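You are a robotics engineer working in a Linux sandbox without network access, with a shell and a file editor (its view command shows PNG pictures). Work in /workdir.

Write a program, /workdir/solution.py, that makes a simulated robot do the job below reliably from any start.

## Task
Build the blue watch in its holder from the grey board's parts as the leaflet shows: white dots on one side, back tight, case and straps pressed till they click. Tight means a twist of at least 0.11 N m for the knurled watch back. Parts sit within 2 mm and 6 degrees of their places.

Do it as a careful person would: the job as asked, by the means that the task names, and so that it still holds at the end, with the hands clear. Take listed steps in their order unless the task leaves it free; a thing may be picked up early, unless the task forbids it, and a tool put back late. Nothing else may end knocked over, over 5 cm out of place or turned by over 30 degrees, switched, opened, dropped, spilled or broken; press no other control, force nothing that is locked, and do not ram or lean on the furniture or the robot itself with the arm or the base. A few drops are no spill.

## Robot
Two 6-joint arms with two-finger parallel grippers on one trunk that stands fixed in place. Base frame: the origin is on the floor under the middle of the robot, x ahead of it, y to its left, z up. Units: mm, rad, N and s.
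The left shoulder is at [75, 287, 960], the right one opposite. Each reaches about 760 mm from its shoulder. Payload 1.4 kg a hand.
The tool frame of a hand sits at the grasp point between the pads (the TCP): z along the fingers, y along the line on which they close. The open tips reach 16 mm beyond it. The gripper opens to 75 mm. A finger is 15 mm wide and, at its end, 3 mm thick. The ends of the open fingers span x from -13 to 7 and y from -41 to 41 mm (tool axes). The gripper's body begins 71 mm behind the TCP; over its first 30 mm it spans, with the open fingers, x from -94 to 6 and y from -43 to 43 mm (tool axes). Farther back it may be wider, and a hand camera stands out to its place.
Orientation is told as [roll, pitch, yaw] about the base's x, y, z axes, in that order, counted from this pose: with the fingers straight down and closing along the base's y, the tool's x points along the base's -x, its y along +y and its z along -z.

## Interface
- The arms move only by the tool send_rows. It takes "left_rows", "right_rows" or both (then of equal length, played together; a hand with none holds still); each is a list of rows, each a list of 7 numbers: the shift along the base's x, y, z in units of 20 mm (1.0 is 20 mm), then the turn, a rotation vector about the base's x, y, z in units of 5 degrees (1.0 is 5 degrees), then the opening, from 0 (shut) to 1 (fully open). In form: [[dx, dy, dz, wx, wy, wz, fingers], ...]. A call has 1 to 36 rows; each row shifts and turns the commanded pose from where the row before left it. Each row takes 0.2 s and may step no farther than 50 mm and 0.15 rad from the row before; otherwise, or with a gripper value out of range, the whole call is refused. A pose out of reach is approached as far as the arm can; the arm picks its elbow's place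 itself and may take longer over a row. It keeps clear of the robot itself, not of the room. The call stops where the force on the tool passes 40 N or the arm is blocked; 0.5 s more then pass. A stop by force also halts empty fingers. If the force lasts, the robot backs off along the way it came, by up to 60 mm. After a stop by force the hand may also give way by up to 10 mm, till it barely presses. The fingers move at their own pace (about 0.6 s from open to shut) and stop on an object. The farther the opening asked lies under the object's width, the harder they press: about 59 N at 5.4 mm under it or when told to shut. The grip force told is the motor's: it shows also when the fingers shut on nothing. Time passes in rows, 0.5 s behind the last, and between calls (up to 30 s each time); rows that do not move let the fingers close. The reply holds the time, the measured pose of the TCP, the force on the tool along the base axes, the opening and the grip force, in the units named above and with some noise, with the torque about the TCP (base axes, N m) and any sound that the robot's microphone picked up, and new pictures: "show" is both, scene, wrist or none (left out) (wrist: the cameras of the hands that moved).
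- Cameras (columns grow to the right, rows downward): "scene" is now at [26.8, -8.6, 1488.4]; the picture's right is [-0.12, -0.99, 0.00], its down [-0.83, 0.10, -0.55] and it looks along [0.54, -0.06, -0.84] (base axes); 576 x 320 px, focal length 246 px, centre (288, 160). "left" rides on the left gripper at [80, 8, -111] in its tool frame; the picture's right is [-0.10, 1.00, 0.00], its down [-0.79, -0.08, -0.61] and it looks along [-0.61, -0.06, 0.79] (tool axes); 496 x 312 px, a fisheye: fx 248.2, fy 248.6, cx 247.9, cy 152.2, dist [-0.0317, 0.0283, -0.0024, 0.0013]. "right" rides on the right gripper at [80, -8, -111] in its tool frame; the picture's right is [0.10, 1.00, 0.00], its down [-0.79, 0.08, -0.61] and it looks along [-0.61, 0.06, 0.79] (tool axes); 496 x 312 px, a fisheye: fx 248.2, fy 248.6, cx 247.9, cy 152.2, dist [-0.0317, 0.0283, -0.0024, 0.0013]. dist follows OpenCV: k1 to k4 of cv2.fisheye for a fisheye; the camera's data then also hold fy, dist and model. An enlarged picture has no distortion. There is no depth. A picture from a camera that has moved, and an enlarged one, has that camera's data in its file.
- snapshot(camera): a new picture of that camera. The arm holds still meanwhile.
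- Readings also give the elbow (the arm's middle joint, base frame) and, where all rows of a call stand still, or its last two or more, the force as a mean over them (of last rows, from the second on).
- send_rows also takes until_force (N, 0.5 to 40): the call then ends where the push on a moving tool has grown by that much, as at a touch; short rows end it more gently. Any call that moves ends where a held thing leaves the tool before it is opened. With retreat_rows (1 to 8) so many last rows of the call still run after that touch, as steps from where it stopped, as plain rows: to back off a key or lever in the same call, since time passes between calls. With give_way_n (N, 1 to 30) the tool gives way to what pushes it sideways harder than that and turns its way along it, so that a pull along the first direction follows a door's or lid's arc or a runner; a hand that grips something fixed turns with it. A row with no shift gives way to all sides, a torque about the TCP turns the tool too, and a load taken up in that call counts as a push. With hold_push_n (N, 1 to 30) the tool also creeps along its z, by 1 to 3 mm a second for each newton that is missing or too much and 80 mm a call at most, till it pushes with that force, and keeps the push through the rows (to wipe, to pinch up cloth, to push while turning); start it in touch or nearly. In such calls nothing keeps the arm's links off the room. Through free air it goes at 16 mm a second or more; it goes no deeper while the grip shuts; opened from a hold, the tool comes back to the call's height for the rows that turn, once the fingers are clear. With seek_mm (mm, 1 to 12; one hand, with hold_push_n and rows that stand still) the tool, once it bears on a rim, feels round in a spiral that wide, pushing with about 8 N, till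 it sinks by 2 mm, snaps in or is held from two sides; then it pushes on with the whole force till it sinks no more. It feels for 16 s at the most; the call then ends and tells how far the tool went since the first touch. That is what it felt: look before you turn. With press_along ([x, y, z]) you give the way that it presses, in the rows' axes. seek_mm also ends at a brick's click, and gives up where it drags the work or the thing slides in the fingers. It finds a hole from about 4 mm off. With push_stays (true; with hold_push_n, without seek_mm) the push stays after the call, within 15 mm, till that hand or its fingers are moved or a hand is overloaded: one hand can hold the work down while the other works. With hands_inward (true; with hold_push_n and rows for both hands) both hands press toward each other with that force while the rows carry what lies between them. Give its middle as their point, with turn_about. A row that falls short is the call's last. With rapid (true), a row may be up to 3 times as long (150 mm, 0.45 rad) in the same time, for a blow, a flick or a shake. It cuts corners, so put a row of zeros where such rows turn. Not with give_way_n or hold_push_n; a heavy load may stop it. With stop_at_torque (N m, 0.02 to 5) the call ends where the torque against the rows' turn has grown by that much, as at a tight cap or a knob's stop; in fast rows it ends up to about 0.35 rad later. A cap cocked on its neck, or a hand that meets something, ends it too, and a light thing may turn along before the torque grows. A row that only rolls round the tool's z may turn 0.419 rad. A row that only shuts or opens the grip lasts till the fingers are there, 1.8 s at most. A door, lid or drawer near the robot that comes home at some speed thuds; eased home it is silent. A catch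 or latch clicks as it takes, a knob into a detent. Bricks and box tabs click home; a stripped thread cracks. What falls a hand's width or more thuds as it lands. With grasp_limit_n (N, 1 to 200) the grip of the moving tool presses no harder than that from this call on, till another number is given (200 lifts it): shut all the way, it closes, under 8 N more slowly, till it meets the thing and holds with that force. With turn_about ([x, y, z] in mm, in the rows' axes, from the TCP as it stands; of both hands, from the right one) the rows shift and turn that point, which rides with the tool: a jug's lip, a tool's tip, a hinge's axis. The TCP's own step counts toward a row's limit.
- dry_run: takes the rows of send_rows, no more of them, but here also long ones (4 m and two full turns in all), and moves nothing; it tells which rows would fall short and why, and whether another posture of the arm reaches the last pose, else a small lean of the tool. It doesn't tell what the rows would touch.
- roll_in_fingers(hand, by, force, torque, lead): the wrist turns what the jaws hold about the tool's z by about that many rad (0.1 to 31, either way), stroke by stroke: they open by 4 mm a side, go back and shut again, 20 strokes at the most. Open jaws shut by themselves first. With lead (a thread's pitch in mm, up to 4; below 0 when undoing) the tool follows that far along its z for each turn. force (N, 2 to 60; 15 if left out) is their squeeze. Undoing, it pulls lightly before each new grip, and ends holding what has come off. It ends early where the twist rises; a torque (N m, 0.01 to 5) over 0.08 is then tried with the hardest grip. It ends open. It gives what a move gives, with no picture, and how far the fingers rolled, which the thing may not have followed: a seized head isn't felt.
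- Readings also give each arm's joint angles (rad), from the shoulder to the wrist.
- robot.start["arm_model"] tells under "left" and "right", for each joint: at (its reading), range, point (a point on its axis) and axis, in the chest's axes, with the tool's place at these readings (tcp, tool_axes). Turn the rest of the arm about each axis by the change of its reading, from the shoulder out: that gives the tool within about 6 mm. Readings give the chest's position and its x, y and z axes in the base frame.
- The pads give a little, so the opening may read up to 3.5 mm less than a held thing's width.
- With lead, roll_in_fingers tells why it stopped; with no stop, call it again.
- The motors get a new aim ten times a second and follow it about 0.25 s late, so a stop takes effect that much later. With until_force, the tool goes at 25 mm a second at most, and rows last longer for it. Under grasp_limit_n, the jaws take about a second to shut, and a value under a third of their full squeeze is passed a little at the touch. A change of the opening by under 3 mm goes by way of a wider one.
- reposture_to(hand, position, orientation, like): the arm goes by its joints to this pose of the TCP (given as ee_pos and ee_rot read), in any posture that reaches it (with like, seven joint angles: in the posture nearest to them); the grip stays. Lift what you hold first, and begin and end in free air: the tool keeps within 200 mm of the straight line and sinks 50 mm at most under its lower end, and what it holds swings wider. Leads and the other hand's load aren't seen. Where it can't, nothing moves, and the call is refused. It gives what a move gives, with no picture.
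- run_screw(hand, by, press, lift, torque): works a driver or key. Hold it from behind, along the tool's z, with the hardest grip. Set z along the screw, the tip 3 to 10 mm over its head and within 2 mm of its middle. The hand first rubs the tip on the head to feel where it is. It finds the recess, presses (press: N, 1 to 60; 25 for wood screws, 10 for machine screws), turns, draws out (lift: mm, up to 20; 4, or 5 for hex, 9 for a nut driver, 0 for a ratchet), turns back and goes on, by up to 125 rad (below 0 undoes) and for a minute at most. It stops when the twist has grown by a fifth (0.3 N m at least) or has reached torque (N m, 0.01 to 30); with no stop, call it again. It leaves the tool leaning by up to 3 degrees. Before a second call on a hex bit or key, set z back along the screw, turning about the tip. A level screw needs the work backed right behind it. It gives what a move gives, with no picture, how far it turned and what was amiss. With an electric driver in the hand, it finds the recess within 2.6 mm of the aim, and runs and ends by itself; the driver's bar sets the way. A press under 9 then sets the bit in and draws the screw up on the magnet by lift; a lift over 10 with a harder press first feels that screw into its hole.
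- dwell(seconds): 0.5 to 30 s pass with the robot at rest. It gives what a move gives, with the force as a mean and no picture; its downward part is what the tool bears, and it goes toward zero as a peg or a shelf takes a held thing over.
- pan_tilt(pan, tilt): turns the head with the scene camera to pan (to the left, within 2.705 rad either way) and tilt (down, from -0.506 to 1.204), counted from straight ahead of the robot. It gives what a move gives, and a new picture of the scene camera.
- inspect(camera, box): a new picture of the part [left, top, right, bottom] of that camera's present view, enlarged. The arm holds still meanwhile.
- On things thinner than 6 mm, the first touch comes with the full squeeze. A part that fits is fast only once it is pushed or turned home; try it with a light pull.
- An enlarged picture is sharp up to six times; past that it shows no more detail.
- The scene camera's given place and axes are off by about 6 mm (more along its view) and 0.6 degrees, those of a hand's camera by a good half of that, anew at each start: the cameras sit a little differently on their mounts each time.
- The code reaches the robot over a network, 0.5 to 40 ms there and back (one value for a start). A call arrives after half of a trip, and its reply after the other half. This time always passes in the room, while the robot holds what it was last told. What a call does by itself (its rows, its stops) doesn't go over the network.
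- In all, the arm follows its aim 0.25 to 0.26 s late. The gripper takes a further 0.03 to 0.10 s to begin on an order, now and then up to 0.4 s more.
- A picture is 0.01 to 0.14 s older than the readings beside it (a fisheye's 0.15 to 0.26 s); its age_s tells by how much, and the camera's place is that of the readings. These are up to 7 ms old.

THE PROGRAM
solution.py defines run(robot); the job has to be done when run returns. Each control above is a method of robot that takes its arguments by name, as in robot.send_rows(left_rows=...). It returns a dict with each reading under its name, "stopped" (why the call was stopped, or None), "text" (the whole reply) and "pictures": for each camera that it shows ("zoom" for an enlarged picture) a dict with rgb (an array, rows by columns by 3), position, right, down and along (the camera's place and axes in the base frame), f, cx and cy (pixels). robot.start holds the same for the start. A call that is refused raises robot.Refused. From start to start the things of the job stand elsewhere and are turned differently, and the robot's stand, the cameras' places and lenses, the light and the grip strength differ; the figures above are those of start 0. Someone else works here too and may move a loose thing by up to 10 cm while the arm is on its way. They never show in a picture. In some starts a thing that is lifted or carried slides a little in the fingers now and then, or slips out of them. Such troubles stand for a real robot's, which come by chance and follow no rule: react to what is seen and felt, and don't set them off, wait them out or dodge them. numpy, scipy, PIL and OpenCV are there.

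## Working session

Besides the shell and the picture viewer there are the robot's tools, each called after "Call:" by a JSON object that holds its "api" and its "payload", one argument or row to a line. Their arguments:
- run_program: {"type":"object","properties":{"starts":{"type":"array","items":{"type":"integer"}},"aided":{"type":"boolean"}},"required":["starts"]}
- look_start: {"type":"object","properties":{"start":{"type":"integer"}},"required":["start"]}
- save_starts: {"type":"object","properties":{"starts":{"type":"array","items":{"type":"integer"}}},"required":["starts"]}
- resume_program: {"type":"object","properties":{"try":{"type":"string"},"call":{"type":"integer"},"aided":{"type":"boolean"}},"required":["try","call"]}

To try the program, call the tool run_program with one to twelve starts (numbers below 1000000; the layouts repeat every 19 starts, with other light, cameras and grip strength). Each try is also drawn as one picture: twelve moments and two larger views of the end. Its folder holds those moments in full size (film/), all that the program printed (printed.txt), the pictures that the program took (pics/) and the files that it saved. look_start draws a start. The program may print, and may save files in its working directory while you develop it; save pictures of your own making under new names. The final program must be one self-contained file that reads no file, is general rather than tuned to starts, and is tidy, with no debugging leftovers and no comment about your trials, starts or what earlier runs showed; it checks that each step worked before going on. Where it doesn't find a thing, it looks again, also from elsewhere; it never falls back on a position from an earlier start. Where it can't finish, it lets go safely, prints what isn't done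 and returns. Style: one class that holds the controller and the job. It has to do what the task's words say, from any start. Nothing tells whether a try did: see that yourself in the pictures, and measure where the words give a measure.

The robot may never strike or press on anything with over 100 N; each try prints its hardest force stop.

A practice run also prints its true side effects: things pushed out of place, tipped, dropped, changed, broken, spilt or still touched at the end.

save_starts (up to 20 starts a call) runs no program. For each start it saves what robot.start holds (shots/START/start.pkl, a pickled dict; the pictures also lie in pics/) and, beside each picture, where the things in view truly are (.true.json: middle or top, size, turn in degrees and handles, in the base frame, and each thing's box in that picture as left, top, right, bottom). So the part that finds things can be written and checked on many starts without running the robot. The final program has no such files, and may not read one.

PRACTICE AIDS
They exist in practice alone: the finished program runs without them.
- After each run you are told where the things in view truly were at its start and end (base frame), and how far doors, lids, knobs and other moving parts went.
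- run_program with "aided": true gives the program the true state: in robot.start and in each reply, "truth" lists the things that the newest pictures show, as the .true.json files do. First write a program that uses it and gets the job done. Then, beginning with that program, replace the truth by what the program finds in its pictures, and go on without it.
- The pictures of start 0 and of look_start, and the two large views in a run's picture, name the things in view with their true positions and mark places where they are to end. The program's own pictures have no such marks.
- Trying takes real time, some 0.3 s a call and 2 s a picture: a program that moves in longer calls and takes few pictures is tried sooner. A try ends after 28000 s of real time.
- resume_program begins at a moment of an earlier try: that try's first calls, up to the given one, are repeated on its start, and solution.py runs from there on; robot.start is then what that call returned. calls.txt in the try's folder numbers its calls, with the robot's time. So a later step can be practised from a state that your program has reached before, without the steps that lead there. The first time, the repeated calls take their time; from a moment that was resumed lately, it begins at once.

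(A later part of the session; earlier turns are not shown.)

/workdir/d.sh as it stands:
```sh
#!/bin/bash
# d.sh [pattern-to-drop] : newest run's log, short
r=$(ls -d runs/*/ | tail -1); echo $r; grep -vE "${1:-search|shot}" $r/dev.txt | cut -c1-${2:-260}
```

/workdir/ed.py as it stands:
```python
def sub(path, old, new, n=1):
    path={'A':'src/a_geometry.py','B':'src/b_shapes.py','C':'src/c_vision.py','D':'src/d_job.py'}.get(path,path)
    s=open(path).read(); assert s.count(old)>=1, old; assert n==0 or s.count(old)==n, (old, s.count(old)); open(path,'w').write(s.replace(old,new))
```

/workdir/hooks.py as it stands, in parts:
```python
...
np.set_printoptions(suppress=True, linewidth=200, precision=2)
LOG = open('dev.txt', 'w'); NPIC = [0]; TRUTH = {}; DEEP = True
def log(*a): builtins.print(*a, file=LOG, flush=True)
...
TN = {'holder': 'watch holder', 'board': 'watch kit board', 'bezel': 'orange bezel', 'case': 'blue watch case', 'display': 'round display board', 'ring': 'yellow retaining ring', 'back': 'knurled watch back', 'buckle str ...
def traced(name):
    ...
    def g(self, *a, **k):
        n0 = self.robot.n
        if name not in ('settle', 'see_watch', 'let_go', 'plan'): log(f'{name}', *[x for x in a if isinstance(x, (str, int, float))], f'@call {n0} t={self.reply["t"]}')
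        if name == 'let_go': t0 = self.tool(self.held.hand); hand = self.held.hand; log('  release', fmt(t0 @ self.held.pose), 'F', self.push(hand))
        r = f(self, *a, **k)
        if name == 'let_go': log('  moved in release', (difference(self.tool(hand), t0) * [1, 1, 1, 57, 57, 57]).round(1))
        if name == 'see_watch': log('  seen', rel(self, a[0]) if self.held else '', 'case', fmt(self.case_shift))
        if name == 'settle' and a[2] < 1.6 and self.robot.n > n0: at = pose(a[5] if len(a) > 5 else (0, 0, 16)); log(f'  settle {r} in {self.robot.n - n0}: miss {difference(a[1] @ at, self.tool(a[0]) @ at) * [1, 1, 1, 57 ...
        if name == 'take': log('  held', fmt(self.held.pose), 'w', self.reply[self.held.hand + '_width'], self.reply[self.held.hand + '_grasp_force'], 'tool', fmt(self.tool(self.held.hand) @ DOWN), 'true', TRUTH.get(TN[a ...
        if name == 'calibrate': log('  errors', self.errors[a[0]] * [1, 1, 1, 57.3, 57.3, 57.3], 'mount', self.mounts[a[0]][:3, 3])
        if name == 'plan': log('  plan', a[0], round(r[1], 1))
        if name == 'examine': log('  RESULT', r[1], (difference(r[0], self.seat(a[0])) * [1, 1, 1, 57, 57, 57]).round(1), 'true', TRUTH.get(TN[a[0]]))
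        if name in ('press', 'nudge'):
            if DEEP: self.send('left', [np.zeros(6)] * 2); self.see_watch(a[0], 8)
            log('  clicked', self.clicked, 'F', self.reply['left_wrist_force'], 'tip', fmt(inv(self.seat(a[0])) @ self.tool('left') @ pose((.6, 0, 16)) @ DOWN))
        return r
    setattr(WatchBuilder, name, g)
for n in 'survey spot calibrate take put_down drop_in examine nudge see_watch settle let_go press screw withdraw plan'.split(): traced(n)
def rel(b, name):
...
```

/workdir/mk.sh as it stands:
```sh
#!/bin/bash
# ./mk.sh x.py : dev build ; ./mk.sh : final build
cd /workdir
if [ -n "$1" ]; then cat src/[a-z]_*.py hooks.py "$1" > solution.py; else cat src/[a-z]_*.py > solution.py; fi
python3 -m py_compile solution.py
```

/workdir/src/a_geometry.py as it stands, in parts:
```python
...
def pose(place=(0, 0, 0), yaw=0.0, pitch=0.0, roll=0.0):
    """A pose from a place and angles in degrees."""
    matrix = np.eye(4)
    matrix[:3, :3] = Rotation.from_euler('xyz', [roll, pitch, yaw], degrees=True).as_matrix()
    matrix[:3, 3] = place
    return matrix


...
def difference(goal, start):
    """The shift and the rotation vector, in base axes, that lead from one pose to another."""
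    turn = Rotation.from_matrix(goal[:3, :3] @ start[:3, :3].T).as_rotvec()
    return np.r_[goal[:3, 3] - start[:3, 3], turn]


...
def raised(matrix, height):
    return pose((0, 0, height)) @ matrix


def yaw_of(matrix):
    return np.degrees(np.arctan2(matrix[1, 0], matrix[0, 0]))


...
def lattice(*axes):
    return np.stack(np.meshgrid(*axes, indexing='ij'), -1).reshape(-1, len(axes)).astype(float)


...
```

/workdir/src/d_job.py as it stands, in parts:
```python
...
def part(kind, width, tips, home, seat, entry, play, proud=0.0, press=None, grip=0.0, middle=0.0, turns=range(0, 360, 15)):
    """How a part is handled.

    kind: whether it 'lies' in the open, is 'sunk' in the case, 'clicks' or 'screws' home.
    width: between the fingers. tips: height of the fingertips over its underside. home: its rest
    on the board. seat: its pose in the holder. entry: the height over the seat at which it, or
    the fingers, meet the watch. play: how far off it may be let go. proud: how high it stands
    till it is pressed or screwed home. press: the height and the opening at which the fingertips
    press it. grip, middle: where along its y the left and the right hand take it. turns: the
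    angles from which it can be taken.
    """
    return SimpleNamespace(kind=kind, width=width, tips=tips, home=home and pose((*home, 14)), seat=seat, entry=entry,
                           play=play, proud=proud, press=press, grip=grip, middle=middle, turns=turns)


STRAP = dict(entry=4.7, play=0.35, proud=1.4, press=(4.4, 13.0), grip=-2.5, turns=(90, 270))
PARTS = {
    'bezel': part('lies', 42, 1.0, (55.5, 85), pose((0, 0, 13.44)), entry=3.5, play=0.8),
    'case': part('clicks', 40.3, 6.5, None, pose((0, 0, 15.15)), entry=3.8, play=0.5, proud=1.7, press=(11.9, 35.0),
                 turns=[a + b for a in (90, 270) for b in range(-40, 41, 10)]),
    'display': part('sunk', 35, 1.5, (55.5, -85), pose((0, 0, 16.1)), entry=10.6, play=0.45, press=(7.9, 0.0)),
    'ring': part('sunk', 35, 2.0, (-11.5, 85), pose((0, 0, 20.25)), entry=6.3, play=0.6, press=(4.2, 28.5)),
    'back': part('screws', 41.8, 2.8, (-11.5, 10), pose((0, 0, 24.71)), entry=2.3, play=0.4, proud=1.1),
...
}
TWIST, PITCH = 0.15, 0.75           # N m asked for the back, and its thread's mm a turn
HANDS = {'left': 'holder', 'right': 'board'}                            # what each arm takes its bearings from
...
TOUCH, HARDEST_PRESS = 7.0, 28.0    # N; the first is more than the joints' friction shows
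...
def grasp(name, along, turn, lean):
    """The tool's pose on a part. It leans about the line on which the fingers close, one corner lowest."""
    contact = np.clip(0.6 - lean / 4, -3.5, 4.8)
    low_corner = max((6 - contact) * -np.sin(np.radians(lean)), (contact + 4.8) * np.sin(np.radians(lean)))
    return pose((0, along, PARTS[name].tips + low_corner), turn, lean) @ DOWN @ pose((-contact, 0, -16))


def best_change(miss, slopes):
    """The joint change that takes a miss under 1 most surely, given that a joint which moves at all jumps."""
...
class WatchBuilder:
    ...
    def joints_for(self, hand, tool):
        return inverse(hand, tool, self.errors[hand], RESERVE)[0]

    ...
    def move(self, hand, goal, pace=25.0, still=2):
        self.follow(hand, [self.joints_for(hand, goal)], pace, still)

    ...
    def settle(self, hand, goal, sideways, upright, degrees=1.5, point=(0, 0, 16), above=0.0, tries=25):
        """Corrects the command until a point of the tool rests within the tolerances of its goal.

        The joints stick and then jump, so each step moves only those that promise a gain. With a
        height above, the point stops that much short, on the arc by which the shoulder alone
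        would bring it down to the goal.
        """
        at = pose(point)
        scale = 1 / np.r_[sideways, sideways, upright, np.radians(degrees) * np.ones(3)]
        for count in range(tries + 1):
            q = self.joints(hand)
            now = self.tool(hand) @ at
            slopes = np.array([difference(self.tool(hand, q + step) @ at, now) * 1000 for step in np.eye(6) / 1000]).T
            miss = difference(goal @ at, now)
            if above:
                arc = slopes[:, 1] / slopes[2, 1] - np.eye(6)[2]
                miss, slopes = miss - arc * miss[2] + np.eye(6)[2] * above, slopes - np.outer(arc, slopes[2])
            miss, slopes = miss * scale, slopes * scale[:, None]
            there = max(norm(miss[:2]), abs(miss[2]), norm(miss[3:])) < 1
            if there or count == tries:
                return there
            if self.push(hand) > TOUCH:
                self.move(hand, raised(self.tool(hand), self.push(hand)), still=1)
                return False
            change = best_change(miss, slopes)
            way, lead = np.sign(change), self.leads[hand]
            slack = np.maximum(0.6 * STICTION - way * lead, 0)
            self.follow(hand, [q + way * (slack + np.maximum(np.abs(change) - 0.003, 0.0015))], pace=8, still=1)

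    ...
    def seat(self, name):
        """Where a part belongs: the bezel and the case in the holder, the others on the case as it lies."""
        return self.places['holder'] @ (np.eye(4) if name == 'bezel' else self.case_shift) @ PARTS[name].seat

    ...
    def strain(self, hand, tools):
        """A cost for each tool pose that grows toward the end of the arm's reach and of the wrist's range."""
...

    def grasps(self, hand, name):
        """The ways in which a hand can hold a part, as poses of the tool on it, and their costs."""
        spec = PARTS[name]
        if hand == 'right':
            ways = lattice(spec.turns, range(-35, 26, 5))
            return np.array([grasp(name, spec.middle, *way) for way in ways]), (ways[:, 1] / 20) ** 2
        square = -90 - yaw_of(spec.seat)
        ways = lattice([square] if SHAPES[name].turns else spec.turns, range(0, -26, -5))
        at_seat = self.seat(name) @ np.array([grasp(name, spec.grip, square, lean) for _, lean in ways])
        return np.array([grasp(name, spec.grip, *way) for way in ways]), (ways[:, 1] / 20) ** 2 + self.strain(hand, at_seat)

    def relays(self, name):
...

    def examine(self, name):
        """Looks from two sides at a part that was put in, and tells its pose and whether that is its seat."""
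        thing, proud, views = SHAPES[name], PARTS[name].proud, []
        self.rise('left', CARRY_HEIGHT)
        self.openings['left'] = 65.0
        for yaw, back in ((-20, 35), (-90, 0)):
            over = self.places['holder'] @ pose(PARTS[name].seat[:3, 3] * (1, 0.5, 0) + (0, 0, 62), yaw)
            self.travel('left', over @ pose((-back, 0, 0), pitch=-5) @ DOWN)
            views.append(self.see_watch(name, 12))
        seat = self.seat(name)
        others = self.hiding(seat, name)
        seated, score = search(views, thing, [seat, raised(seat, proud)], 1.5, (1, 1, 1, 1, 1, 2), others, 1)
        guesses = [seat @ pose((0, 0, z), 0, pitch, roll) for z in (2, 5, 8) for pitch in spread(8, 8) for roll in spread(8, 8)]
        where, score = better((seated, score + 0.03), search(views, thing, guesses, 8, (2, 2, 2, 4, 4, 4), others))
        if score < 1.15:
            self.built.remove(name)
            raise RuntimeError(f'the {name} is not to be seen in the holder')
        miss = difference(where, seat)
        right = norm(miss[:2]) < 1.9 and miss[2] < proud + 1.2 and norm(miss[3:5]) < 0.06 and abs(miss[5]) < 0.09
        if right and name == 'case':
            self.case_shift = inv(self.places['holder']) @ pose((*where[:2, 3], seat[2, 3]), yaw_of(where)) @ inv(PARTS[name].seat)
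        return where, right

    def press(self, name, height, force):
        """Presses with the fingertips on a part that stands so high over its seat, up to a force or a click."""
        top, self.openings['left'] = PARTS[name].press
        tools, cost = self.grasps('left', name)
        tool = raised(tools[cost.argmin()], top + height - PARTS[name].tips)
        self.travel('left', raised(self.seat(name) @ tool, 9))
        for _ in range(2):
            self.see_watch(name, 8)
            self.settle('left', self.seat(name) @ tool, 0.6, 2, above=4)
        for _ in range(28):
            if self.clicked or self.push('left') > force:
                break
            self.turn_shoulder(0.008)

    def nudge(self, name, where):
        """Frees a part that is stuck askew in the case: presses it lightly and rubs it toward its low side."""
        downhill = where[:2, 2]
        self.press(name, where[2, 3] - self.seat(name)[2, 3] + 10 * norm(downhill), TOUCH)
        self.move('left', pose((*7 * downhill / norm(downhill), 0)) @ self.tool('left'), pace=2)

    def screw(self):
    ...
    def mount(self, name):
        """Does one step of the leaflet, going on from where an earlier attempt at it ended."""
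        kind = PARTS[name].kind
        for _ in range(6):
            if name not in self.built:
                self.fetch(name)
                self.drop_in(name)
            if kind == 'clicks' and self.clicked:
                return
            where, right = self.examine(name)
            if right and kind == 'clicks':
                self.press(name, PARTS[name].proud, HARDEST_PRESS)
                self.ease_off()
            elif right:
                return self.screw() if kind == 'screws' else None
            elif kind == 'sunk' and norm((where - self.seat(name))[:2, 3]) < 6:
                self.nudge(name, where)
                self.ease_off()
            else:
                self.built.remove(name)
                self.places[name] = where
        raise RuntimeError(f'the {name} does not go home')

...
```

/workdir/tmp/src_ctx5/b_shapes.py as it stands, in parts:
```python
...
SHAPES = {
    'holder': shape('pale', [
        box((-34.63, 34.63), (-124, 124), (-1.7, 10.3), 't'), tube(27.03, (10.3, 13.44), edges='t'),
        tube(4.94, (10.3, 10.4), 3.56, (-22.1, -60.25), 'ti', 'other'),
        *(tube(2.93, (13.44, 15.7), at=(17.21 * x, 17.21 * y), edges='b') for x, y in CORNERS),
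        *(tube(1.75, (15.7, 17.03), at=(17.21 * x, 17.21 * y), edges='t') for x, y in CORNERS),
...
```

Call:
{"api": "run_program", "payload": {
  "starts": [2],
  "aided": true
}}

```text
start 2: the program crashed; ended at 155 s after 104 calls; force stops 0; side effects: wa kit is still touched; picture: runs/036_start2/film.png
truly, at the start (base frame, mm): orange bezel middle [510.0, -40.0, 797.0], turned -90.0 degrees; round display board middle [510.0, -210.0, 798.0], turned -90.0 degrees; yellow retaining ring middle [443.0, -40.0, 797.0], turned -90.0 degrees; blue watch case middle [477.0, -375.0, 786.0], turned -160.0 degrees; knurled watch back middle [443.0, -115.0, 798.0], turned -90.0 degrees; buckle strap middle [443.0, -199.0, 797.0], turned -90.0 degrees; holed strap middle [393.0, -152.0, 797.0], turned 90.0 degrees; watch holder middle [410.0, 160.0, 793.0], turned -90.0 degrees; watch kit board middle [455.0, -125.0, 787.0], turned -90.0 degrees; watch leaflet middle [596.0, 244.0, 913.0], turned -87.0 degrees
truly, at the end (base frame, mm): orange bezel middle [468.0, -47.0, 797.0], turned -92.0 degrees; round display board middle [463.0, -208.0, 798.0], turned -94.0 degrees; yellow retaining ring middle [402.0, -45.0, 797.0], turned -92.0 degrees; blue watch case middle [477.0, -375.0, 786.0], turned -160.0 degrees; knurled watch back middle [399.0, -120.0, 798.0], turned -91.0 degrees; buckle strap middle [388.0, -204.0, 795.0], turned -91.0 degrees; holed strap middle [348.0, -156.0, 797.0], turned 89.0 degrees; watch kit board middle [410.0, -131.0, 787.0], turned -91.0 degrees; case back middle [630.0, -270.0, 785.0], turned -90.0 degrees; circuit board middle [635.0, -205.0, 790.0], turned -55.0 degrees; open watch head middle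 [635.0, -205.0, 789.0], turned -90.0 degrees; circuit board middle [640.0, -150.0, 790.0], turned -90.0 degrees; open watch head middle [640.0, -150.0, 789.0], turned -90.0 degrees; soldering mat middle [685.0, -225.0, 782.0], turned -90.0 degrees; antistatic brush middle [669.0, -75.0, 786.0], turned 0.0 degrees; circuit board middle [730.0, -230.0, 787.0], turned -70.0 degrees
truly, parts that move: test jig power switch slides from 0 (shut) to 12 (open) mm: 0 at the start, 0 to 0 on the way, 0 at the end
Traceback (most recent call last):
  File "solution.py", line 1295, in run
    b.settle(h, b.places['display'] @ tool, .8, .5); before = inv(b.places['display']) @ b.tool(h) @ pose((.6, 0, 16)) @ DOWN
    ~~~~~~~~^^^^^^^^^^^^^^^^^^^^^^^^^^^^^^^^^^^^^^^
  File "solution.py", line 1255, in g
    r = f(self, *a, **k)
  File "solution.py", line 713, in settle
    self.follow(hand, [q + way * (slack + np.maximum(np.abs(change) - 0.003, 0.0015))], pace=8, still=1)
    ~~~~~~~~~~~^^^^^^^^^^^^^^^^^^^^^^^^^^^^^^^^^^^^^^^^^^^^^^^^^^^^^^^^^^^^^^^^^^^^^^^^^^^^^^^^^^^^^^^^^
  File "solution.py", line 1284, in follow
    q = self.joints(hand); r0 = np.delete(self.reply[hand + '_joint angles'], 2); _follow(self, hand, path, *a, **k); r1 = np.delete(self.reply[hand + '_joint angles'], 2)
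                                                                                  ~~~~~~~^^^^^^^^^^^^^^^^^^^^^^^^^^^
  File "solution.py", line 649, in follow
    self.send(hand, steps + [np.zeros(6)] * still)
    ~~~~~~~~~^^^^^^^^^^^^^^^^^^^^^^^^^^^^^^^^^^^^^
  File "solution.py", line 639, in send
    raise RuntimeError(f'the {hand} arm was {self.reply["stopped"]}')
RuntimeError: the right arm was stopped in row 33 (right hand): the arm was blocked (hand on something outside); the commanded pose is now the measured one
```

```bash
cd /workdir; ./d.sh xxx 200 | tail -32; tail -22 runs/036_start2/joints.txt | awk '{printf "%s cmd %5.0f %5.0f %5.0f %5.0f %5.0f %5.0f got %5.0f %5.0f %5.0f %5.0f %5.0f %5.0f F %s %s %s pos %s %s %s\n",$1,$3,$4,$5,$6,$7,$8,$9,$10,$11,$12,$13,$14,$15,$16,$17,$18,$19,$20}'
```

```text
   fingers [ 1.87 -1.46  4.88] 0.82
   [4] search board n=25 r=40 score 2.09 [ 448.51 -134.74  769.5 ] rpy[-1.4  3.6 -2.1] moved [ -8.3  -16.32  -9.86] 1.1s
  errors [-0.41 13.36  7.26  0.59 -3.82  2.18] mount [  83.03   -9.61 -105.43]
   [5] search bezel n=1 r=8 score 1.82 [509.3  -37.21 793.34] rpy[-0.  0. -0.] moved [-3.   -3.79 -0.02] 0.1s
   [5] search display n=1 r=8 score 1.92 [ 509.37 -204.34  793.36] rpy[-0.   0.  -2.9] moved [-2.93 -0.91 -0.  ] 0.1s
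   [5] search ring n=1 r=8 score 1.53 [445.29 -37.43 793.36] rpy[ 0. -0. -0.] moved [-0.02 -4.01  0.  ] 0.1s
   [5] search back n=1 r=8 score 1.67 [ 442.41 -110.86  793.34] rpy[ 0.  0. -0.] moved [-2.9  -2.44 -0.02] 0.1s
   [5] search buckle strap n=1 r=8 score 1.72 [ 443.4  -159.06  793.33] rpy[ 0.   0.  -0.2] moved [-1.41 -0.64 -0.03] 0.1s
   [5] search holed strap n=1 r=8 score 2.10 [ 394.   -100.97  793.32] rpy[ 0.  0. -0.] moved [-0.81 -2.55 -0.04] 0.1s
   [6] search display n=25 r=14 score 2.08 [ 510.03 -197.48  796.77] rpy[-0.2 -0.1 -0.1] moved [0.65 6.85 3.42] 1.5s
  settle True in 4: miss [ 0.51  0.07  0.81  0.88 -0.   -0.02] F 0.1
   [7] search display n=9 r=5 score 2.06 [ 510.2  -198.11  793.39] rpy[-0.3 -0.  -0.1] moved [ 0.18 -0.62  0.03] 0.5s
  settle True in 2: miss [-0.16 -0.09  0.45  1.11  0.54 -0.09] F 0.2
   [8] shot grip
PROBE -90 0 5.3 width 22.3 [0.16 0.09 4.84] rpy[  0.5  -1.1 -89.9] (27, [513.0, -210.0, 798.0], -89.0, 0)
   [9] search display n=25 r=14 score 2.04 [ 513.82 -197.92  793.81] rpy[-0.3 -0.1  0.4] moved [3.62 0.19 0.46] 1.5s
  settle True in 2: miss [-0.39 -0.08  1.3   0.12  0.48  0.31] F 0.9
   [10] search display n=9 r=5 score 2.00 [ 514.02 -197.96  793.1 ] rpy[-0.4 -0.2  0.4] moved [ 0.19 -0.04 -0.26] 0.5s
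  settle True in 25: miss [0.54 0.22 0.14 0.25 0.38 0.16] F -0.2
   [11] shot grip
PROBE -90 9 5.3 width 13.8 [-0.54  8.79  5.16] rpy[  0.4  -0.2 -90.2] (67, [512.0, -213.0, 798.0], -89.0, 1)
   [12] search display n=25 r=14 score 2.02 [ 514.42 -204.97  796.49] rpy[-0.8  0.3  2. ] moved [ 0.4  -7.01  3.13] 1.5s
  settle True in 4: miss [-0.87  0.31  0.39  0.62 -0.49 -0.19] F -0.4
   [13] search display n=9 r=5 score 1.97 [ 515.06 -206.74  793.48] rpy[-1.   0.5  2.2] moved [ 0.64 -1.76  0.13] 0.4s
  settle True in 5: miss [-0.35  0.4  -0.09  1.17 -0.28 -0.  ] F -0.3
   [14] shot grip
PROBE 90 -10 5.3 width 13.7 [  0.34 -10.42   5.4 ] rpy[ 0.3  1.2 90. ] (91, [512.0, -209.0, 799.0], -90.0, 1)
   [15] search display n=25 r=14 score 2.07 [ 518.32 -199.76  795.92] rpy[0.1 0.1 0.2] moved [3.26 6.98 2.56] 1.2s
  settle True in 3: miss [-0.06  0.4  -0.88 -0.19  0.44  0.17] F -1.1
   [16] search display n=9 r=5 score 1.47 [ 521.42 -196.04  798.9 ] rpy[0.5 4.8 0.9] moved [3.1  3.72 5.54] 0.5s
   [16] search display n=81 r=5 score 1.70 [ 523.57 -196.72  798.22] rpy[ 1.8  9.9 -2.5] moved [5.25 3.04 4.86] 2.0s
  call 104 send_rows t=155.1 stopped: stopped in row 33 (right hand): the arm was blocked (hand on something outside); the commanded pose is now the measured  {'stops so far': '1', 'stopped in row 33 
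74 cmd     0   -10     0     0     0     2 got     0   -13     7    -5    -0     2 F 0.2 0.7 -0.7 pos 512.4 -221.3 854.7
75 cmd     0     0   131  -140     0     0 got     2   -12   129  -136    -0    -0 F 1.3 -0.3 0.1 pos 511.4 -221.5 827.5
76 cmd     0    29   -36    23     0     0 got    -2     5   -20    16     1     2 F -0.8 -0.3 0.1 pos 512.3 -221.2 829.9
77 cmd     0    18    -8     0     0     0 got     2    27   -17     7    -3    -0 F -2.5 -0.7 -0.3 pos 512.1 -221.6 822.2
79 cmd   -14    11     0     0     0    38 got    -9     5     0    -7    -0    38 F -0.7 0.1 0.9 pos 515.2 -225.1 819.9
80 cmd     0     0     6     0    -9     0 got     0     5     0     2    -4    -0 F 0.4 0.0 0.2 pos 514.2 -226.1 817.6
81 cmd     0     0     0     2    -5     0 got    -2     0     5    -2    -0    -0 F 0.0 0.1 -0.1 pos 513.6 -226.7 816.6
82 cmd     0     0   -11     4    -2     0 got     2     2    -7     5   -10    -0 F -0.4 -0.6 -0.4 pos 514.5 -227.9 817.9
84 cmd     0     0    16   -22    -9     0 got    -2     0     2   -12    -4    -0 F 0.7 -0.2 0.7 pos 517.0 -228.0 817.8
85 cmd     0     0    12    -3    -2     0 got     4     2    12    -7    -6    -0 F -1.7 0.1 0.1 pos 514.6 -228.5 814.3
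86 cmd     0   -15    25   -21    -6     0 got    -4    -4    19   -16    -2    -0 F 1.8 -0.3 0.7 pos 514.1 -230.2 811.3
87 cmd     0     0   -20    21    10     0 got     2     2    -3     9     2    -0 F 0.0 0.0 -1.0 pos 512.8 -230.1 811.9
88 cmd     0     0    -8     4     2     0 got     0     2   -16     9    -0    -0 F -1.5 -0.5 -0.3 pos 514.6 -229.6 814.5
93 cmd     0   -30  -113   143     0    -0 got    -2   -25   -86   120    -0    -0 F 0.6 0.7 -0.5 pos 512.9 -230.4 850.0
94 cmd     0    -3   -34    28    -0     2 got     0    -3   -41    37    -0     2 F -0.2 0.7 -0.9 pos 515.2 -229.7 862.1
95 cmd   -88   170  -298   113    11 -1482 got   -80   202  -405   178    -4 -1482 F -0.7 -0.2 1.2 pos 507.7 -219.0 866.2
96 cmd    -5   -47   138   -78    13     0 got    -5   -49   162   -82     7    -0 F -3.4 -0.1 -1.9 pos 498.1 -221.5 851.8
97 cmd     0     0   -22     0     2     0 got     0    21   -72    19     2    -0 F -3.0 -0.1 -0.4 pos 506.5 -220.0 857.4
98 cmd     0   116   -84   -13     0    -6 got     0   101   -71   -19    -0    -2 F 1.6 -0.5 -0.1 pos 514.8 -218.5 826.2
100 cmd     0    76  -133    59    21   -39 got    -2   128  -148    78    21   -36 F 3.1 0.5 -1.1 pos 509.3 -214.7 802.8
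101 cmd     0     0   -94    40     2    -2 got     0  -107    43   -56     3    -4 F -1.2 0.3 0.7 pos 528.2 -211.3 838.6
102 cmd    10    37     0    13   -23    -2 got     7    41    -5    18   -16    -5 F -1.6 -1.2 -1.1 pos 519.3 -211.9 821.7
```

```bash
cd /workdir
python3 - <<'E'
from ed import sub
sub('D','''            change = best_change(miss, slopes)
''','''            change = best_change(miss, slopes)
            if np.abs(change).max() > 0.06:
                change = self.joints_for(hand, raised(goal, above)) - q
''')
sub('D','TWIST, PITCH = 0.15, 0.75           #','TWIST, PITCH = 0.2, 0.75            #')
sub('D','''    till it is pressed or screwed home. press: the height and the opening at which the fingertips
    press it. grip,''','''    till it is pressed or screwed home. press: the height, the opening and the angles at which the
    fingertips press it. grip,''')
sub('D',"STRAP = dict(entry=4.7, play=0.35, proud=1.4, press=(4.4, 13.0), grip=-2.5, turns=(90, 270))","STRAP = dict(entry=4.7, play=0.35, proud=1.4, press=(4.4, 13.0, [-90]), grip=-2.5, turns=(90, 270))")
sub('D',"press=(11.9, 35.0)","press=(11.9, 35.0, [-90])")
sub('D',"press=(7.9, 0.0)","press=(8.2, 17.0, [-10, -30])")
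sub('D',"press=(4.2, 28.5)","press=(4.2, 28.5, [-90])")
sub('D','''        top, self.openings['left'] = PARTS[name].press
        tools, cost = self.grasps('left', name)
        tool = raised(tools[cost.argmin()], top + height - PARTS[name].tips)
''','''        spec = PARTS[name]
        top, self.openings['left'], turns = spec.press
        tools, cost = self.at_seat(name, turns)
        tool = raised(tools[cost.argmin()], top + height - spec.tips)
''')
sub('D','''    def grasps(self, hand, name):
        """The ways in which a hand can hold a part, as poses of the tool on it, and their costs."""
        spec = PARTS[name]
        if hand == 'right':
            ways = lattice(spec.turns, range(-35, 26, 5))
            return np.array([grasp(name, spec.middle, *way) for way in ways]), (ways[:, 1] / 20) ** 2
        square = -90 - yaw_of(spec.seat)
        ways = lattice([square] if SHAPES[name].turns else spec.turns, range(0, -26, -5))
        at_seat = self.seat(name) @ np.array([grasp(name, spec.grip, square, lean) for _, lean in ways])
        return np.array([grasp(name, spec.grip, *way) for way in ways]), (ways[:, 1] / 20) ** 2 + self.strain(hand, at_seat)
''','''    def at_seat(self, name, turns):
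        """Poses of the left tool on a seated part, turned against the holder by some angles, and their costs."""
        ways = lattice(np.array(turns) - yaw_of(PARTS[name].seat), range(0, -26, -5))
        tools = np.array([grasp(name, PARTS[name].grip, *way) for way in ways])
        return tools, (ways[:, 1] / 20) ** 2 + self.strain('left', self.seat(name) @ tools)

    def grasps(self, hand, name):
        """The ways in which a hand can hold a part, as poses of the tool on it, and their costs."""
        spec = PARTS[name]
        if hand == 'right':
            ways = lattice(spec.turns, range(-35, 26, 5))
            return np.array([grasp(name, spec.middle, *way) for way in ways]), (ways[:, 1] / 20) ** 2
        tools, cost = self.at_seat(name, [-90])
        turns = [0] if SHAPES[name].turns else spec.turns
        return np.vstack([pose(yaw=turn) @ tools for turn in turns]), np.tile(cost, len(turns))
''')
sub('D','''        """Frees a part that is stuck askew in the case: presses it lightly and rubs it toward its low side."""
        downhill = where[:2, 2]
        self.press(name, where[2, 3] - self.seat(name)[2, 3] + 10 * norm(downhill), TOUCH)
        self.move('left', pose((*7 * downhill / norm(downhill), 0)) @ self.tool('left'), pace=2)
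''','''        """Presses lightly on a part that lies askew in the case, turns it true and rubs it toward its low side."""
        miss, downhill = difference(where, self.seat(name)), where[:2, 2]
        self.press(name, miss[2] + 10 * norm(downhill), TOUCH - 1)
        centre = pose(where[:3, 3])
        change = pose((*np.clip(60 * downhill, -7, 7), 0), -np.degrees(miss[5]))
        self.move('left', centre @ change @ inv(centre) @ self.tool('left'), pace=1)
''')
sub('D','''    def examine(self, name):
        """Looks from two sides at a part that was put in, and tells its pose and whether that is its seat."""''','''    def examine(self, name, degrees):
        """Looks from two sides at a part that was put in, and tells its pose and whether that is its seat."""''')
sub('D',"abs(miss[5]) < 0.09","abs(miss[5]) < np.radians(degrees)")
sub('D','''        for _ in range(6):
            if name not in self.built:''','''        for count in range(6):
            if name not in self.built:''')
sub('D',"where, right = self.examine(name)","where, right = self.examine(name, 2.2 + 0.7 * count if kind == 'sunk' else 5)")
sub('hooks.py',"        if name == 'plan':","        if name in ('screw', 'withdraw', 'mount'): log('  TRUTH', {k: TRUTH.get(TN[k]) for k in ['holder'] + self.built})\n        if name == 'plan':")
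sub('hooks.py',"screw withdraw plan","screw withdraw plan mount")
sub('hooks.py',"'let_go', 'plan'): log(f'{name}', *[x for x in a if isinstance(x, (str, int, float))], f'@call {n0} t={self.reply[\"t\"]}')","'let_go', 'plan'): log(f'{name}', *[x if isinstance(x, str) else round(x, 1) for x in a if isinstance(x, (str, int, float))], f'@call {n0} t={self.reply[\"t\"]} real {time.time() - T0:.0f}')")
sub('hooks.py',"DEEP = True","DEEP = False; T0 = time.time()")
E
python3 t13.py 12 1; ./mk.sh x0.py
```

```text
12 beze:R(y-58 l-35 s43)4>45,170>L(y15 l-15 s168)1 case:R(y-16 l-35 s43)4>45,170>L(y-120 l-15 s146)1 disp:R(y2 l-35 s127)4>45,170>L(y-45 l-15 s169)1 ring:R(y-73 l-35 s72)4>45,170>L(y45 l-15 s160)1 back:R(y62 l-35 s142)4>45,170>L(y-105 l-15 s152)1 buck:R(y92 l-0 s90)3>22,-56>L(y-90 l-20 s78)1 hole:R(y-88 l-0 s135)1>22,-55>L(y-90 l-10 s51)0
1 beze:L(y-44 l-25 s30)3 case:R(y9 l0 s131)6>22,-100>L(y-75 l-5 s137)0 disp:R(y-89 l-0 s69)5>22,-120>L(y30 l-0 s129)0 ring:L(y-44 l-15 s36)1 back:L(y-44 l-25 s28)3 buck:R(y91 l-5 s118)2>22,-46>L(y-90 l-0 s162)0 hole:R(y91 l-20 s170)2>22,25>L(y90 l-0 s234)0
```

Call:
{"api": "run_program", "payload": {
  "starts": [0,12,4,16],
  "aided": true
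}}

```text
start 0: the program ran to its end; ended at 3250 s after 2383 calls; force stops 0; side effects: none; picture: runs/037_start0/film.png
truly, at the start (base frame, mm): orange bezel middle [578.0, -78.0, 797.0], turned -100.0 degrees; round display board middle [549.0, -245.0, 798.0], turned -100.0 degrees; blue watch case middle [421.0, -99.0, 792.0], turned 133.0 degrees; knurled watch back middle [499.0, -140.0, 798.0], turned -100.0 degrees; buckle strap middle [485.0, -223.0, 797.0], turned -100.0 degrees; holed strap middle [443.0, -168.0, 797.0], turned 80.0 degrees; watch kit board middle [509.0, -152.0, 787.0], turned -100.0 degrees; watch holder middle [460.0, 160.0, 793.0], turned -90.0 degrees; watch leaflet middle [629.0, 238.0, 913.0], turned -84.0 degrees; case back middle [680.0, -270.0, 785.0], turned -90.0 degrees; circuit board middle [685.0, -205.0, 790.0], turned -55.0 degrees; open watch head middle [685.0, -205.0, 789.0], turned -90.0 degrees; smudged case back middle [680.0, -318.0, 785.0], turned -90.0 degrees; circuit board middle [690.0, -150.0, 790.0], turned -90.0 degrees; open watch head middle [690.0, -150.0, 789.0], turned -90.0 degrees
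truly, at the end (base frame, mm): orange bezel middle [389.0, -5.0, 783.0], turned -99.0 degrees; round display board middle [389.0, -7.0, 787.0], turned 146.0 degrees; blue watch case middle [389.0, -5.0, 788.0], turned 147.0 degrees; knurled watch back middle [389.0, -5.0, 796.0], turned 30.0 degrees; buckle strap middle [485.0, -223.0, 797.0], turned -100.0 degrees; holed strap middle [443.0, -168.0, 797.0], turned 80.0 degrees; watch holder middle [463.0, 154.0, 793.0], turned -90.0 degrees
truly, parts that move: top gift box lid turns from 0 (shut) to 150 (open) degrees: -0 at the start, -0 to -0 on the way, -0 at the end
Looking again, since the back does not come to rest over its seat.
Looking again, since the back does not come to rest over its seat.
Looking again, since the back does not come to rest over its seat.
Looking again, since the back does not come to rest over its seat.
Looking again, since the back does not come to rest over its seat.
Looking again, since the back does not come to rest over its seat.
Looking again, since the back does not come to rest over its seat.
Looking again, since the back does not come to rest over its seat.
Looking again, since the back does not come to rest over its seat.
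Looking again, since the back does not come to rest over its seat.
Not done: back, buckle strap, holed strap.

start 12: the program ran to its end; ended at 2631 s after 1670 calls; force stops 0; side effects: none; picture: runs/037_start12/film.png
truly, at the start (base frame, mm): orange bezel middle [559.0, -183.0, 797.0], turned -88.0 degrees; round display board middle [566.0, -352.0, 798.0], turned -88.0 degrees; blue watch case middle [602.0, -545.0, 786.0], turned -176.0 degrees; knurled watch back middle [495.0, -260.0, 798.0], turned -88.0 degrees; buckle strap middle [498.0, -344.0, 797.0], turned -88.0 degrees; holed strap middle [446.0, -299.0, 797.0], turned 92.0 degrees; watch holder middle [460.0, 10.0, 793.0], turned -90.0 degrees; watch kit board middle [507.0, -270.0, 787.0], turned -88.0 degrees; watch leaflet middle [659.0, 137.0, 913.0], turned -98.0 degrees
truly, at the end (base frame, mm): orange bezel middle [442.0, 8.0, 816.0], turned -99.0 degrees; blue watch case middle [447.0, 8.0, 816.0], turned -89.0 degrees; buckle strap middle [494.0, -345.0, 797.0], turned -87.0 degrees; holed strap middle [442.0, -300.0, 797.0], turned 93.0 degrees; watch kit board middle [502.0, -270.0, 787.0], turned -87.0 degrees
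truly, parts that move: test jig power switch slides from 0 (shut) to 12 (open) mm: 0 at the start, 0 to 0 on the way, 0 at the end; press ram slides from 0 (shut) to 42 (open) mm: 0 at the start, 0 to 0 on the way, 0 at the end; test jig test button slides from 0 (shut) to 2 (open) mm: -0 at the start, -0 to -0 on the way, -0 at the end; top gift box lid turns from 0 (shut) to 150 (open) degrees: -0 at the start, -0 to -0 on the way, -0 at the end
Looking again, since the back does not get tight.
Looking again, since the back is not to be seen in the holder.
Looking again, since the back is not where it was.
Looking again, since the back is not where it was.
Looking again, since the right hand missed the back.
Looking again, since the right hand missed the back.
Looking again, since the back is not where it was.
Looking again, since the back is not where it was.
Looking again, since the right hand missed the back.
Looking again, since the right hand missed the back.
Not done: back, buckle strap, holed strap.

start 4: the program ran to its end; ended at 4311 s after 2896 calls; force stops 0; side effects: none; picture: runs/037_start4/film.png
truly, at the start (base frame, mm): orange bezel middle [494.0, -42.0, 797.0], turned -80.0 degrees; round display board middle [522.0, -210.0, 798.0], turned -80.0 degrees; yellow retaining ring middle [428.0, -53.0, 797.0], turned -80.0 degrees; blue watch case middle [362.0, -53.0, 792.0], turned 144.0 degrees; knurled watch back middle [440.0, -127.0, 798.0], turned -80.0 degrees; buckle strap middle [454.0, -211.0, 797.0], turned -80.0 degrees; holed strap middle [397.0, -172.0, 797.0], turned 100.0 degrees; watch kit board middle [454.0, -135.0, 787.0], turned -80.0 degrees; watch holder middle [410.0, 210.0, 793.0], turned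 -90.0 degrees; case back middle [630.0, -220.0, 785.0], turned -90.0 degrees; smudged case back middle [630.0, -268.0, 785.0], turned -90.0 degrees; circuit board middle [635.0, -155.0, 790.0], turned -55.0 degrees; open watch head middle [635.0, -155.0, 789.0], turned -90.0 degrees; circuit board middle [640.0, -100.0, 790.0], turned -90.0 degrees; open watch head middle [640.0, -100.0, 789.0], turned -90.0 degrees; soldering mat middle [685.0, -175.0, 782.0], turned -90.0 degrees
truly, at the end (base frame, mm): orange bezel middle [420.0, 367.0, 788.0], turned -53.0 degrees; yellow retaining ring middle [420.0, 369.0, 794.0], turned -123.0 degrees; blue watch case middle [420.0, 368.0, 793.0], turned -110.0 degrees; knurled watch back middle [420.0, 370.0, 800.0], turned -124.0 degrees; buckle strap middle [397.0, 309.0, 811.0], turned -111.0 degrees; holed strap middle [421.0, 296.0, 802.0], turned -94.0 degrees; watch holder middle [409.0, 210.0, 793.0], turned -91.0 degrees; watch leaflet middle [606.0, 335.0, 913.0], turned -81.0 degrees
truly, parts that move: top gift box lid turns from 0 (shut) to 150 (open) degrees: -0 at the start, -0 to -0 on the way, -0 at the end; press ram slides from 0 (shut) to 42 (open) mm: 0 at the start, 0 to 0 on the way, 0 at the end; test jig power switch slides from 0 (shut) to 12 (open) mm: 0 at the start, 0 to 0 on the way, 0 at the end; test jig flash button slides from 0 (shut) to 2 (open) mm: -0 at the start, -0 to -0 on the way, -0 at the end
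Looking again, since the back does not get tight.
Looking again, since the back does not go home.
Looking again, since the back does not go home.
Looking again, since the left hand missed the back.
Looking again, since the left hand missed the back.
Looking again, since the left hand missed the holed strap.
Looking again, since the left hand missed the holed strap.
Looking again, since the holed strap is not to be seen in the holder.
Looking again, since the holed strap is not to be seen in the holder.
Looking again, since the left hand missed the holed strap.
Not done: holed strap.

start 16: the program ran to its end; ended at 1862 s after 1107 calls; force stops 0; side effects: none; picture: runs/037_start16/film.png
truly, at the start (base frame, mm): orange bezel middle [525.0, -331.0, 797.0], turned -94.0 degrees; round display board middle [514.0, -501.0, 798.0], turned -94.0 degrees; yellow retaining ring middle [459.0, -327.0, 797.0], turned -94.0 degrees; blue watch case middle [369.0, -351.0, 791.0], turned 54.0 degrees; knurled watch back middle [453.0, -401.0, 798.0], turned -94.0 degrees; buckle strap middle [448.0, -486.0, 797.0], turned -94.0 degrees; holed strap middle [401.0, -435.0, 797.0], turned 86.0 degrees; watch holder middle [410.0, 10.0, 793.0], turned -90.0 degrees; watch leaflet middle [608.0, 95.0, 913.0], turned -87.0 degrees; watch kit board middle [465.0, -412.0, 787.0], turned -94.0 degrees; test jig power switch middle [645.0, 491.0, 827.0], slid to 0.0 (shut 0.0, open 12.0)
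truly, at the end (base frame, mm): orange bezel middle [409.0, 10.0, 798.0], turned 177.0 degrees; round display board middle [409.0, 11.0, 802.0], turned -90.0 degrees; yellow retaining ring middle [409.0, 10.0, 804.0], turned 136.0 degrees; blue watch case middle [409.0, 10.0, 803.0], turned -91.0 degrees; knurled watch back middle [409.0, 10.0, 810.0], turned 1.0 degrees; buckle strap middle [409.0, -57.0, 806.0], turned -90.0 degrees; holed strap middle [410.0, 89.0, 806.0], turned -90.0 degrees; watch kit board middle [465.0, -412.0, 787.0], turned -94.0 degrees
truly, parts that move: test jig power switch slides from 0 (shut) to 12 (open) mm: 0 at the start, 0 to 0 on the way, 0 at the end; top gift box lid turns from 0 (shut) to 150 (open) degrees: -0 at the start, -0 to -0 on the way, -0 at the end; test jig test button slides from 0 (shut) to 2 (open) mm: -0 at the start, -0 to -0 on the way, -0 at the end; test jig flash button slides from 0 (shut) to 2 (open) mm: -0 at the start, -0 to -0 on the way, -0 at the end
Looking again, since the right hand missed the display.
The watch is built.
```

```bash
cd /workdir; cat > s.sh <<'E'
#!/bin/bash
# s.sh run [from-regex] [n lines] : compact log
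grep -vE 'search|shot|plan |  fingers|errors|^calibrate|^survey|moved in|TRUTH|settle|  seen|^mount' runs/$1/dev.txt | awk -v p="${2:-.}" '$0~p{f=1} f' | head -${3:-60} | sed -E 's/ +/ /g; s/stopped: //; s/\[ /[/g' | cut -c1-${4:-190}
E
chmod +x s.sh; for r in 0 12 4 16; do ls -l --time-style=full-iso runs/037_start$r/v/001.jpg runs/037_start$r/dev.txt | awk '{printf "%s ", substr($7,1,8)}'; echo; done; ./s.sh 037_start16 . 100
```

```text
02:06:06 00:50:59 
01:35:09 00:51:06 
02:17:14 00:51:09 
01:25:00 00:50:48 
spot case @call 30 t=72.3 real 100
take right bezel @call 31 t=72.3 real 105
 held [6.85 0. 16.64] rpy[-149.1 0.7 90. ] w 40.7 49.7 tool [525.19 -337.34 860.36] rpy[-0.7 -30.8 -4. ] true (44, [526.0, -331.0, 844.0], -94.0, 0)
put_down @call 44 t=100.7 real 132
 release [372.67 189.27 783.02] rpy[-1.8 -0.8 119.8] F 4.7
take left bezel @call 65 t=144.6 real 168
 held [0.51 0. 17.73] rpy[-174.8 -0.3 90. ] w 40.8 50.0 tool [374.59 170.91 859.61] rpy[0.5 -5. 29.8] true (108, [375.0, 182.0, 844.0], -58.0, 0)
drop_in bezel @call 108 t=193.4 real 203
 release [413.14 4.77 801.72] rpy[0.3 0.5 -0.3] F -0.3
examine bezel 5 @call 133 t=223.3 real 246
 RESULT True [0.1 -0.2 0.6 0.1 0.1 -0. ] true (147, [410.0, 10.0, 798.0], -178.0, 0)
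take right case @call 151 t=257.8 real 277
 held [8.15 0. 21.89] rpy[-151.5 -10.6 107.7] w 38.9 50.2 tool [365.38 -366.14 860.43] rpy[-18.7 -32.2 83.1] true (168, [369.0, -352.0, 845.0], 55.0, 15)
put_down @call 168 t=302.2 real 324
 release [390.99 184.99 782.54] rpy[-1.1 -1. 120.1] F 2.8
take left case @call 190 t=346.8 real 360
 held [2.81 0. 23.11] rpy[-174.6 -0.5 89.5] w 39.6 49.3 tool [396.1 167.6 856.07] rpy[0.6 -5.3 29.7] true (218, [395.0, 180.0, 839.0], 30.0, 0)
drop_in case @call 218 t=384.3 real 391
 release [412.23 5.01 804.64] rpy[0.9 -0.4 -0.6] F -0.4
examine case 5 @call 242 t=415.3 real 430
 RESULT True [0. 0. 1.2 0.3 -0.1 0. ] true (253, [410.0, 10.0, 804.0], -89.0, 0)
press case 1.7 28.0 @call 253 t=431.0 real 452
 call 268 send_rows t=450.2 None {'heard': 'snap'} [-1.6, 1.5, 2.9]
 clicked True F [-1.6, 1.5, 2.9] tip [0.13 -2.16 14.32] rpy[-0.5 -4.2 -90.4]
take right display @call 275 t=467.2 real 489
PRINT Looking again, since the right hand missed the display.
take right display @call 323 t=569.6 real 608
 held [0.85 0. 16.78] rpy[-179.1 0.4 60.4] w 33.5 50.1 tool [519.75 -514.97 863.24] rpy[0.1 -0.8 -126.4] true (344, [520.0, -502.0, 850.0], -96.0, 0)
put_down @call 344 t=615.0 real 650
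 release [368.58 -160.06 780.27] rpy[0.1 -0.1 45. ] F 3.9
take left display @call 361 t=648.0 real 685
 held [6.23 0. 18.39] rpy[-155.2 0.1 89.9] w 33.5 50.1 tool [367.39 -166.12 867.91] rpy[-0.1 -25.1 -45.5] true (390, [366.0, -164.0, 852.0], -45.0, 1)
drop_in display @call 390 t=690.3 real 722
 release [411.89 4.78 810.17] rpy[-0.8 0.5 -0.1] F -1.2
examine display 2.2 @call 422 t=724.4 real 760
 RESULT True [-0.4 0. 0.4 0.3 -0.1 1.6] true (434, [409.0, 10.0, 802.0], -88.0, 0)
take right ring @call 438 t=757.9 real 791
 held [0.06 0. 18.05] rpy[179.6 0.3 90. ] w 33.8 49.6 tool [460.12 -329.75 859.28] rpy[-0.3 0.5 10.6] true (461, [459.0, -326.0, 843.0], -94.0, 0)
put_down @call 461 t=790.7 real 827
 release [368.28 -158.34 783.34] rpy[-0.3 -0.1 14.7] F 1.6
take left ring @call 477 t=821.0 real 859
 held [6.44 0. 18. ] rpy[-154.5 -0.8 90. ] w 33.5 50.2 tool [372.47 -163.94 865.13] rpy[0.8 -26. -60.6] true (499, [367.0, -162.0, 848.0], -179.0, 0)
drop_in ring @call 499 t=855.4 real 887
 release [411.89 4.95 811.95] rpy[0.6 -0.1 1.4] F -1.5
examine ring 2.2 @call 534 t=891.6 real 939
 RESULT True [-0.3 0.3 0.2 0.3 0.2 -0. ] true (548, [409.0, 11.0, 804.0], 151.0, 0)
take right back @call 551 t=926.6 real 975
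 held [7.08 0. 19.13] rpy[-155.1 0.1 90. ] w 40.6 49.5 tool [453.3 -407.14 859.08] rpy[-0. -24.7 -3.8] true (566, [452.0, -400.0, 841.0], -94.0, 1)
put_down @call 566 t=954.3 real 1006
 release [369.52 182.4 783.7 ] rpy[-0.7 -0.1 149.8] F 4.7
take left back @call 588 t=1001.3 real 1050
 held [2.51 0. 19.39] rpy[-174.6 0.2 90. ] w 40.6 49.7 tool [374.8 163.38 859.85] rpy[0.1 -5.3 59.7] true (606, [374.0, 175.0, 844.0], -30.0, 1)
drop_in back @call 606 t=1025.7 real 1073
 release [412.67 4.22 811.5 ] rpy[0.4 -0.7 0.9] F -0.8
examine back 5 @call 662 t=1086.4 real 1163
 RESULT True [0.1 0.1 1.2 -0. -0.2 -0. ] true (675, [410.0, 10.0, 811.0], 180.0, 0)
screw @call 675 t=1104.1 real 1181
 call 691 roll_in_fingers t=1153.4 the twist at the wrist rose to the torque asked for {'fingers rolled': '1.449', 'strokes': '2'} [-0.5, 0.0, -0.3]
 call 698 roll_in_fingers t=1228.0 None {'fingers rolled': '2.478', 'strokes': '4'} [-0.7, 0.8, 0.0]
 call 707 roll_in_fingers t=1299.1 None {'fingers rolled': '3.002', 'strokes': '3'} [-0.1, -0.3, 0.6]
 call 721 roll_in_fingers t=1333.0 the twist at the wrist rose to the torque asked for {'fingers rolled': '0.506', 'strokes': '2'} [-0.8, -0.3, -0.1]
 call 732 roll_in_fingers t=1359.9 the twist at the wrist rose to the torque asked for {'fingers rolled': '0.908', 'strokes': '2'} [0.0, 0.5, 0.0]
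take right buckle strap @call 736 t=1372.9 real 1441
 held [34.5 0. 17.34] rpy[179.9 0.6 90. ] w 18.0 50.4 tool [447.01 -497.5 860.24] rpy[-0.6 -0. -94.2] true (760, [447.0, -486.0, 846.0], -94.0, 10)
put_down @call 760 t=1405.2 real 1475
 release [351.74 -151.17 782.02] rpy[-0.3 0.3 29.9] F 1.5
take left buckle strap @call 776 t=1434.3 real 1500
 held [8.37 0. 16.39] rpy[-154.6 -0.5 89.9] w 19.0 50.1 tool [354.51 -153.65 861.09] rpy[-0. -25. -58.6] true (805, [366.0, -180.0, 844.0], -60.0, 1)
drop_in buckle strap @call 805 t=1477.6 real 1538
 release [411.96 -26.65 808.96] rpy[0. 0.6 0.2] F -1.0
examine buckle strap 5 @call 830 t=1504.9 real 1576
 RESULT True [-0. 0.6 1.5 0.7 -0.1 0.5] true (842, [409.0, -56.0, 807.0], -90.0, 0)
press buckle strap 1.4 28.0 @call 842 t=1521.7 real 1595
 call 859 send_rows t=1543.2 None {'heard': 'snap'} [0.8, -0.6, 2.6]
 clicked True F [0.8, -0.6, 2.6] tip [1.31 -6.03 7.64] rpy[0.5 -10.2 -89.5]
take right holed strap @call 864 t=1557.0 real 1628
 held [45.41 0. 15.67] rpy[-179.7 0.7 90.3] w 17.7 50.3 tool [401.71 -443.1 860.32] rpy[-0.5 -0.4 -94.1] true (885, [401.0, -435.0, 847.0], 86.0, 5)
put_down @call 885 t=1587.7 real 1660
 release [346.12 17.61 782.26] rpy[0.1 0.8 -179.5] F 1.7
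take left holed strap @call 899 t=1620.0 real 1695
 held [-2.38 0. 17.93] rpy[179.6 0.1 -89.6] w 19.1 50.3 tool [351.87 7.35 861.11] rpy[0.1 -0.4 -88.1] true (938, [348.0, 57.0, 847.0], -88.0, 2)
drop_in holed strap @call 938 t=1673.3 real 1746
 release [412.33 34.77 811.22] rpy[0.2 -1.2 179.4] F 0.5
examine holed strap 5 @call 1075 t=1810.1 real 2010
 RESULT True [-0.3 0. 1.6 -0.9 -0.1 0.8] true (1087, [411.0, 88.0, 806.0], -91.0, 1)
press holed strap 1.4 28.0 @call 1087 t=1827.4 real 2036
 call 1099 send_rows t=1847.2 None {'heard': 'snap'} [1.4, -0.7, 0.1]
 clicked True F [1.3, -0.1, -0.9] tip [-0.71 -2.33 8.73] rpy[0.8 0.6 89.2]
withdraw @call 1104 t=1852.1 real 2062
PRINT The watch is built.
```

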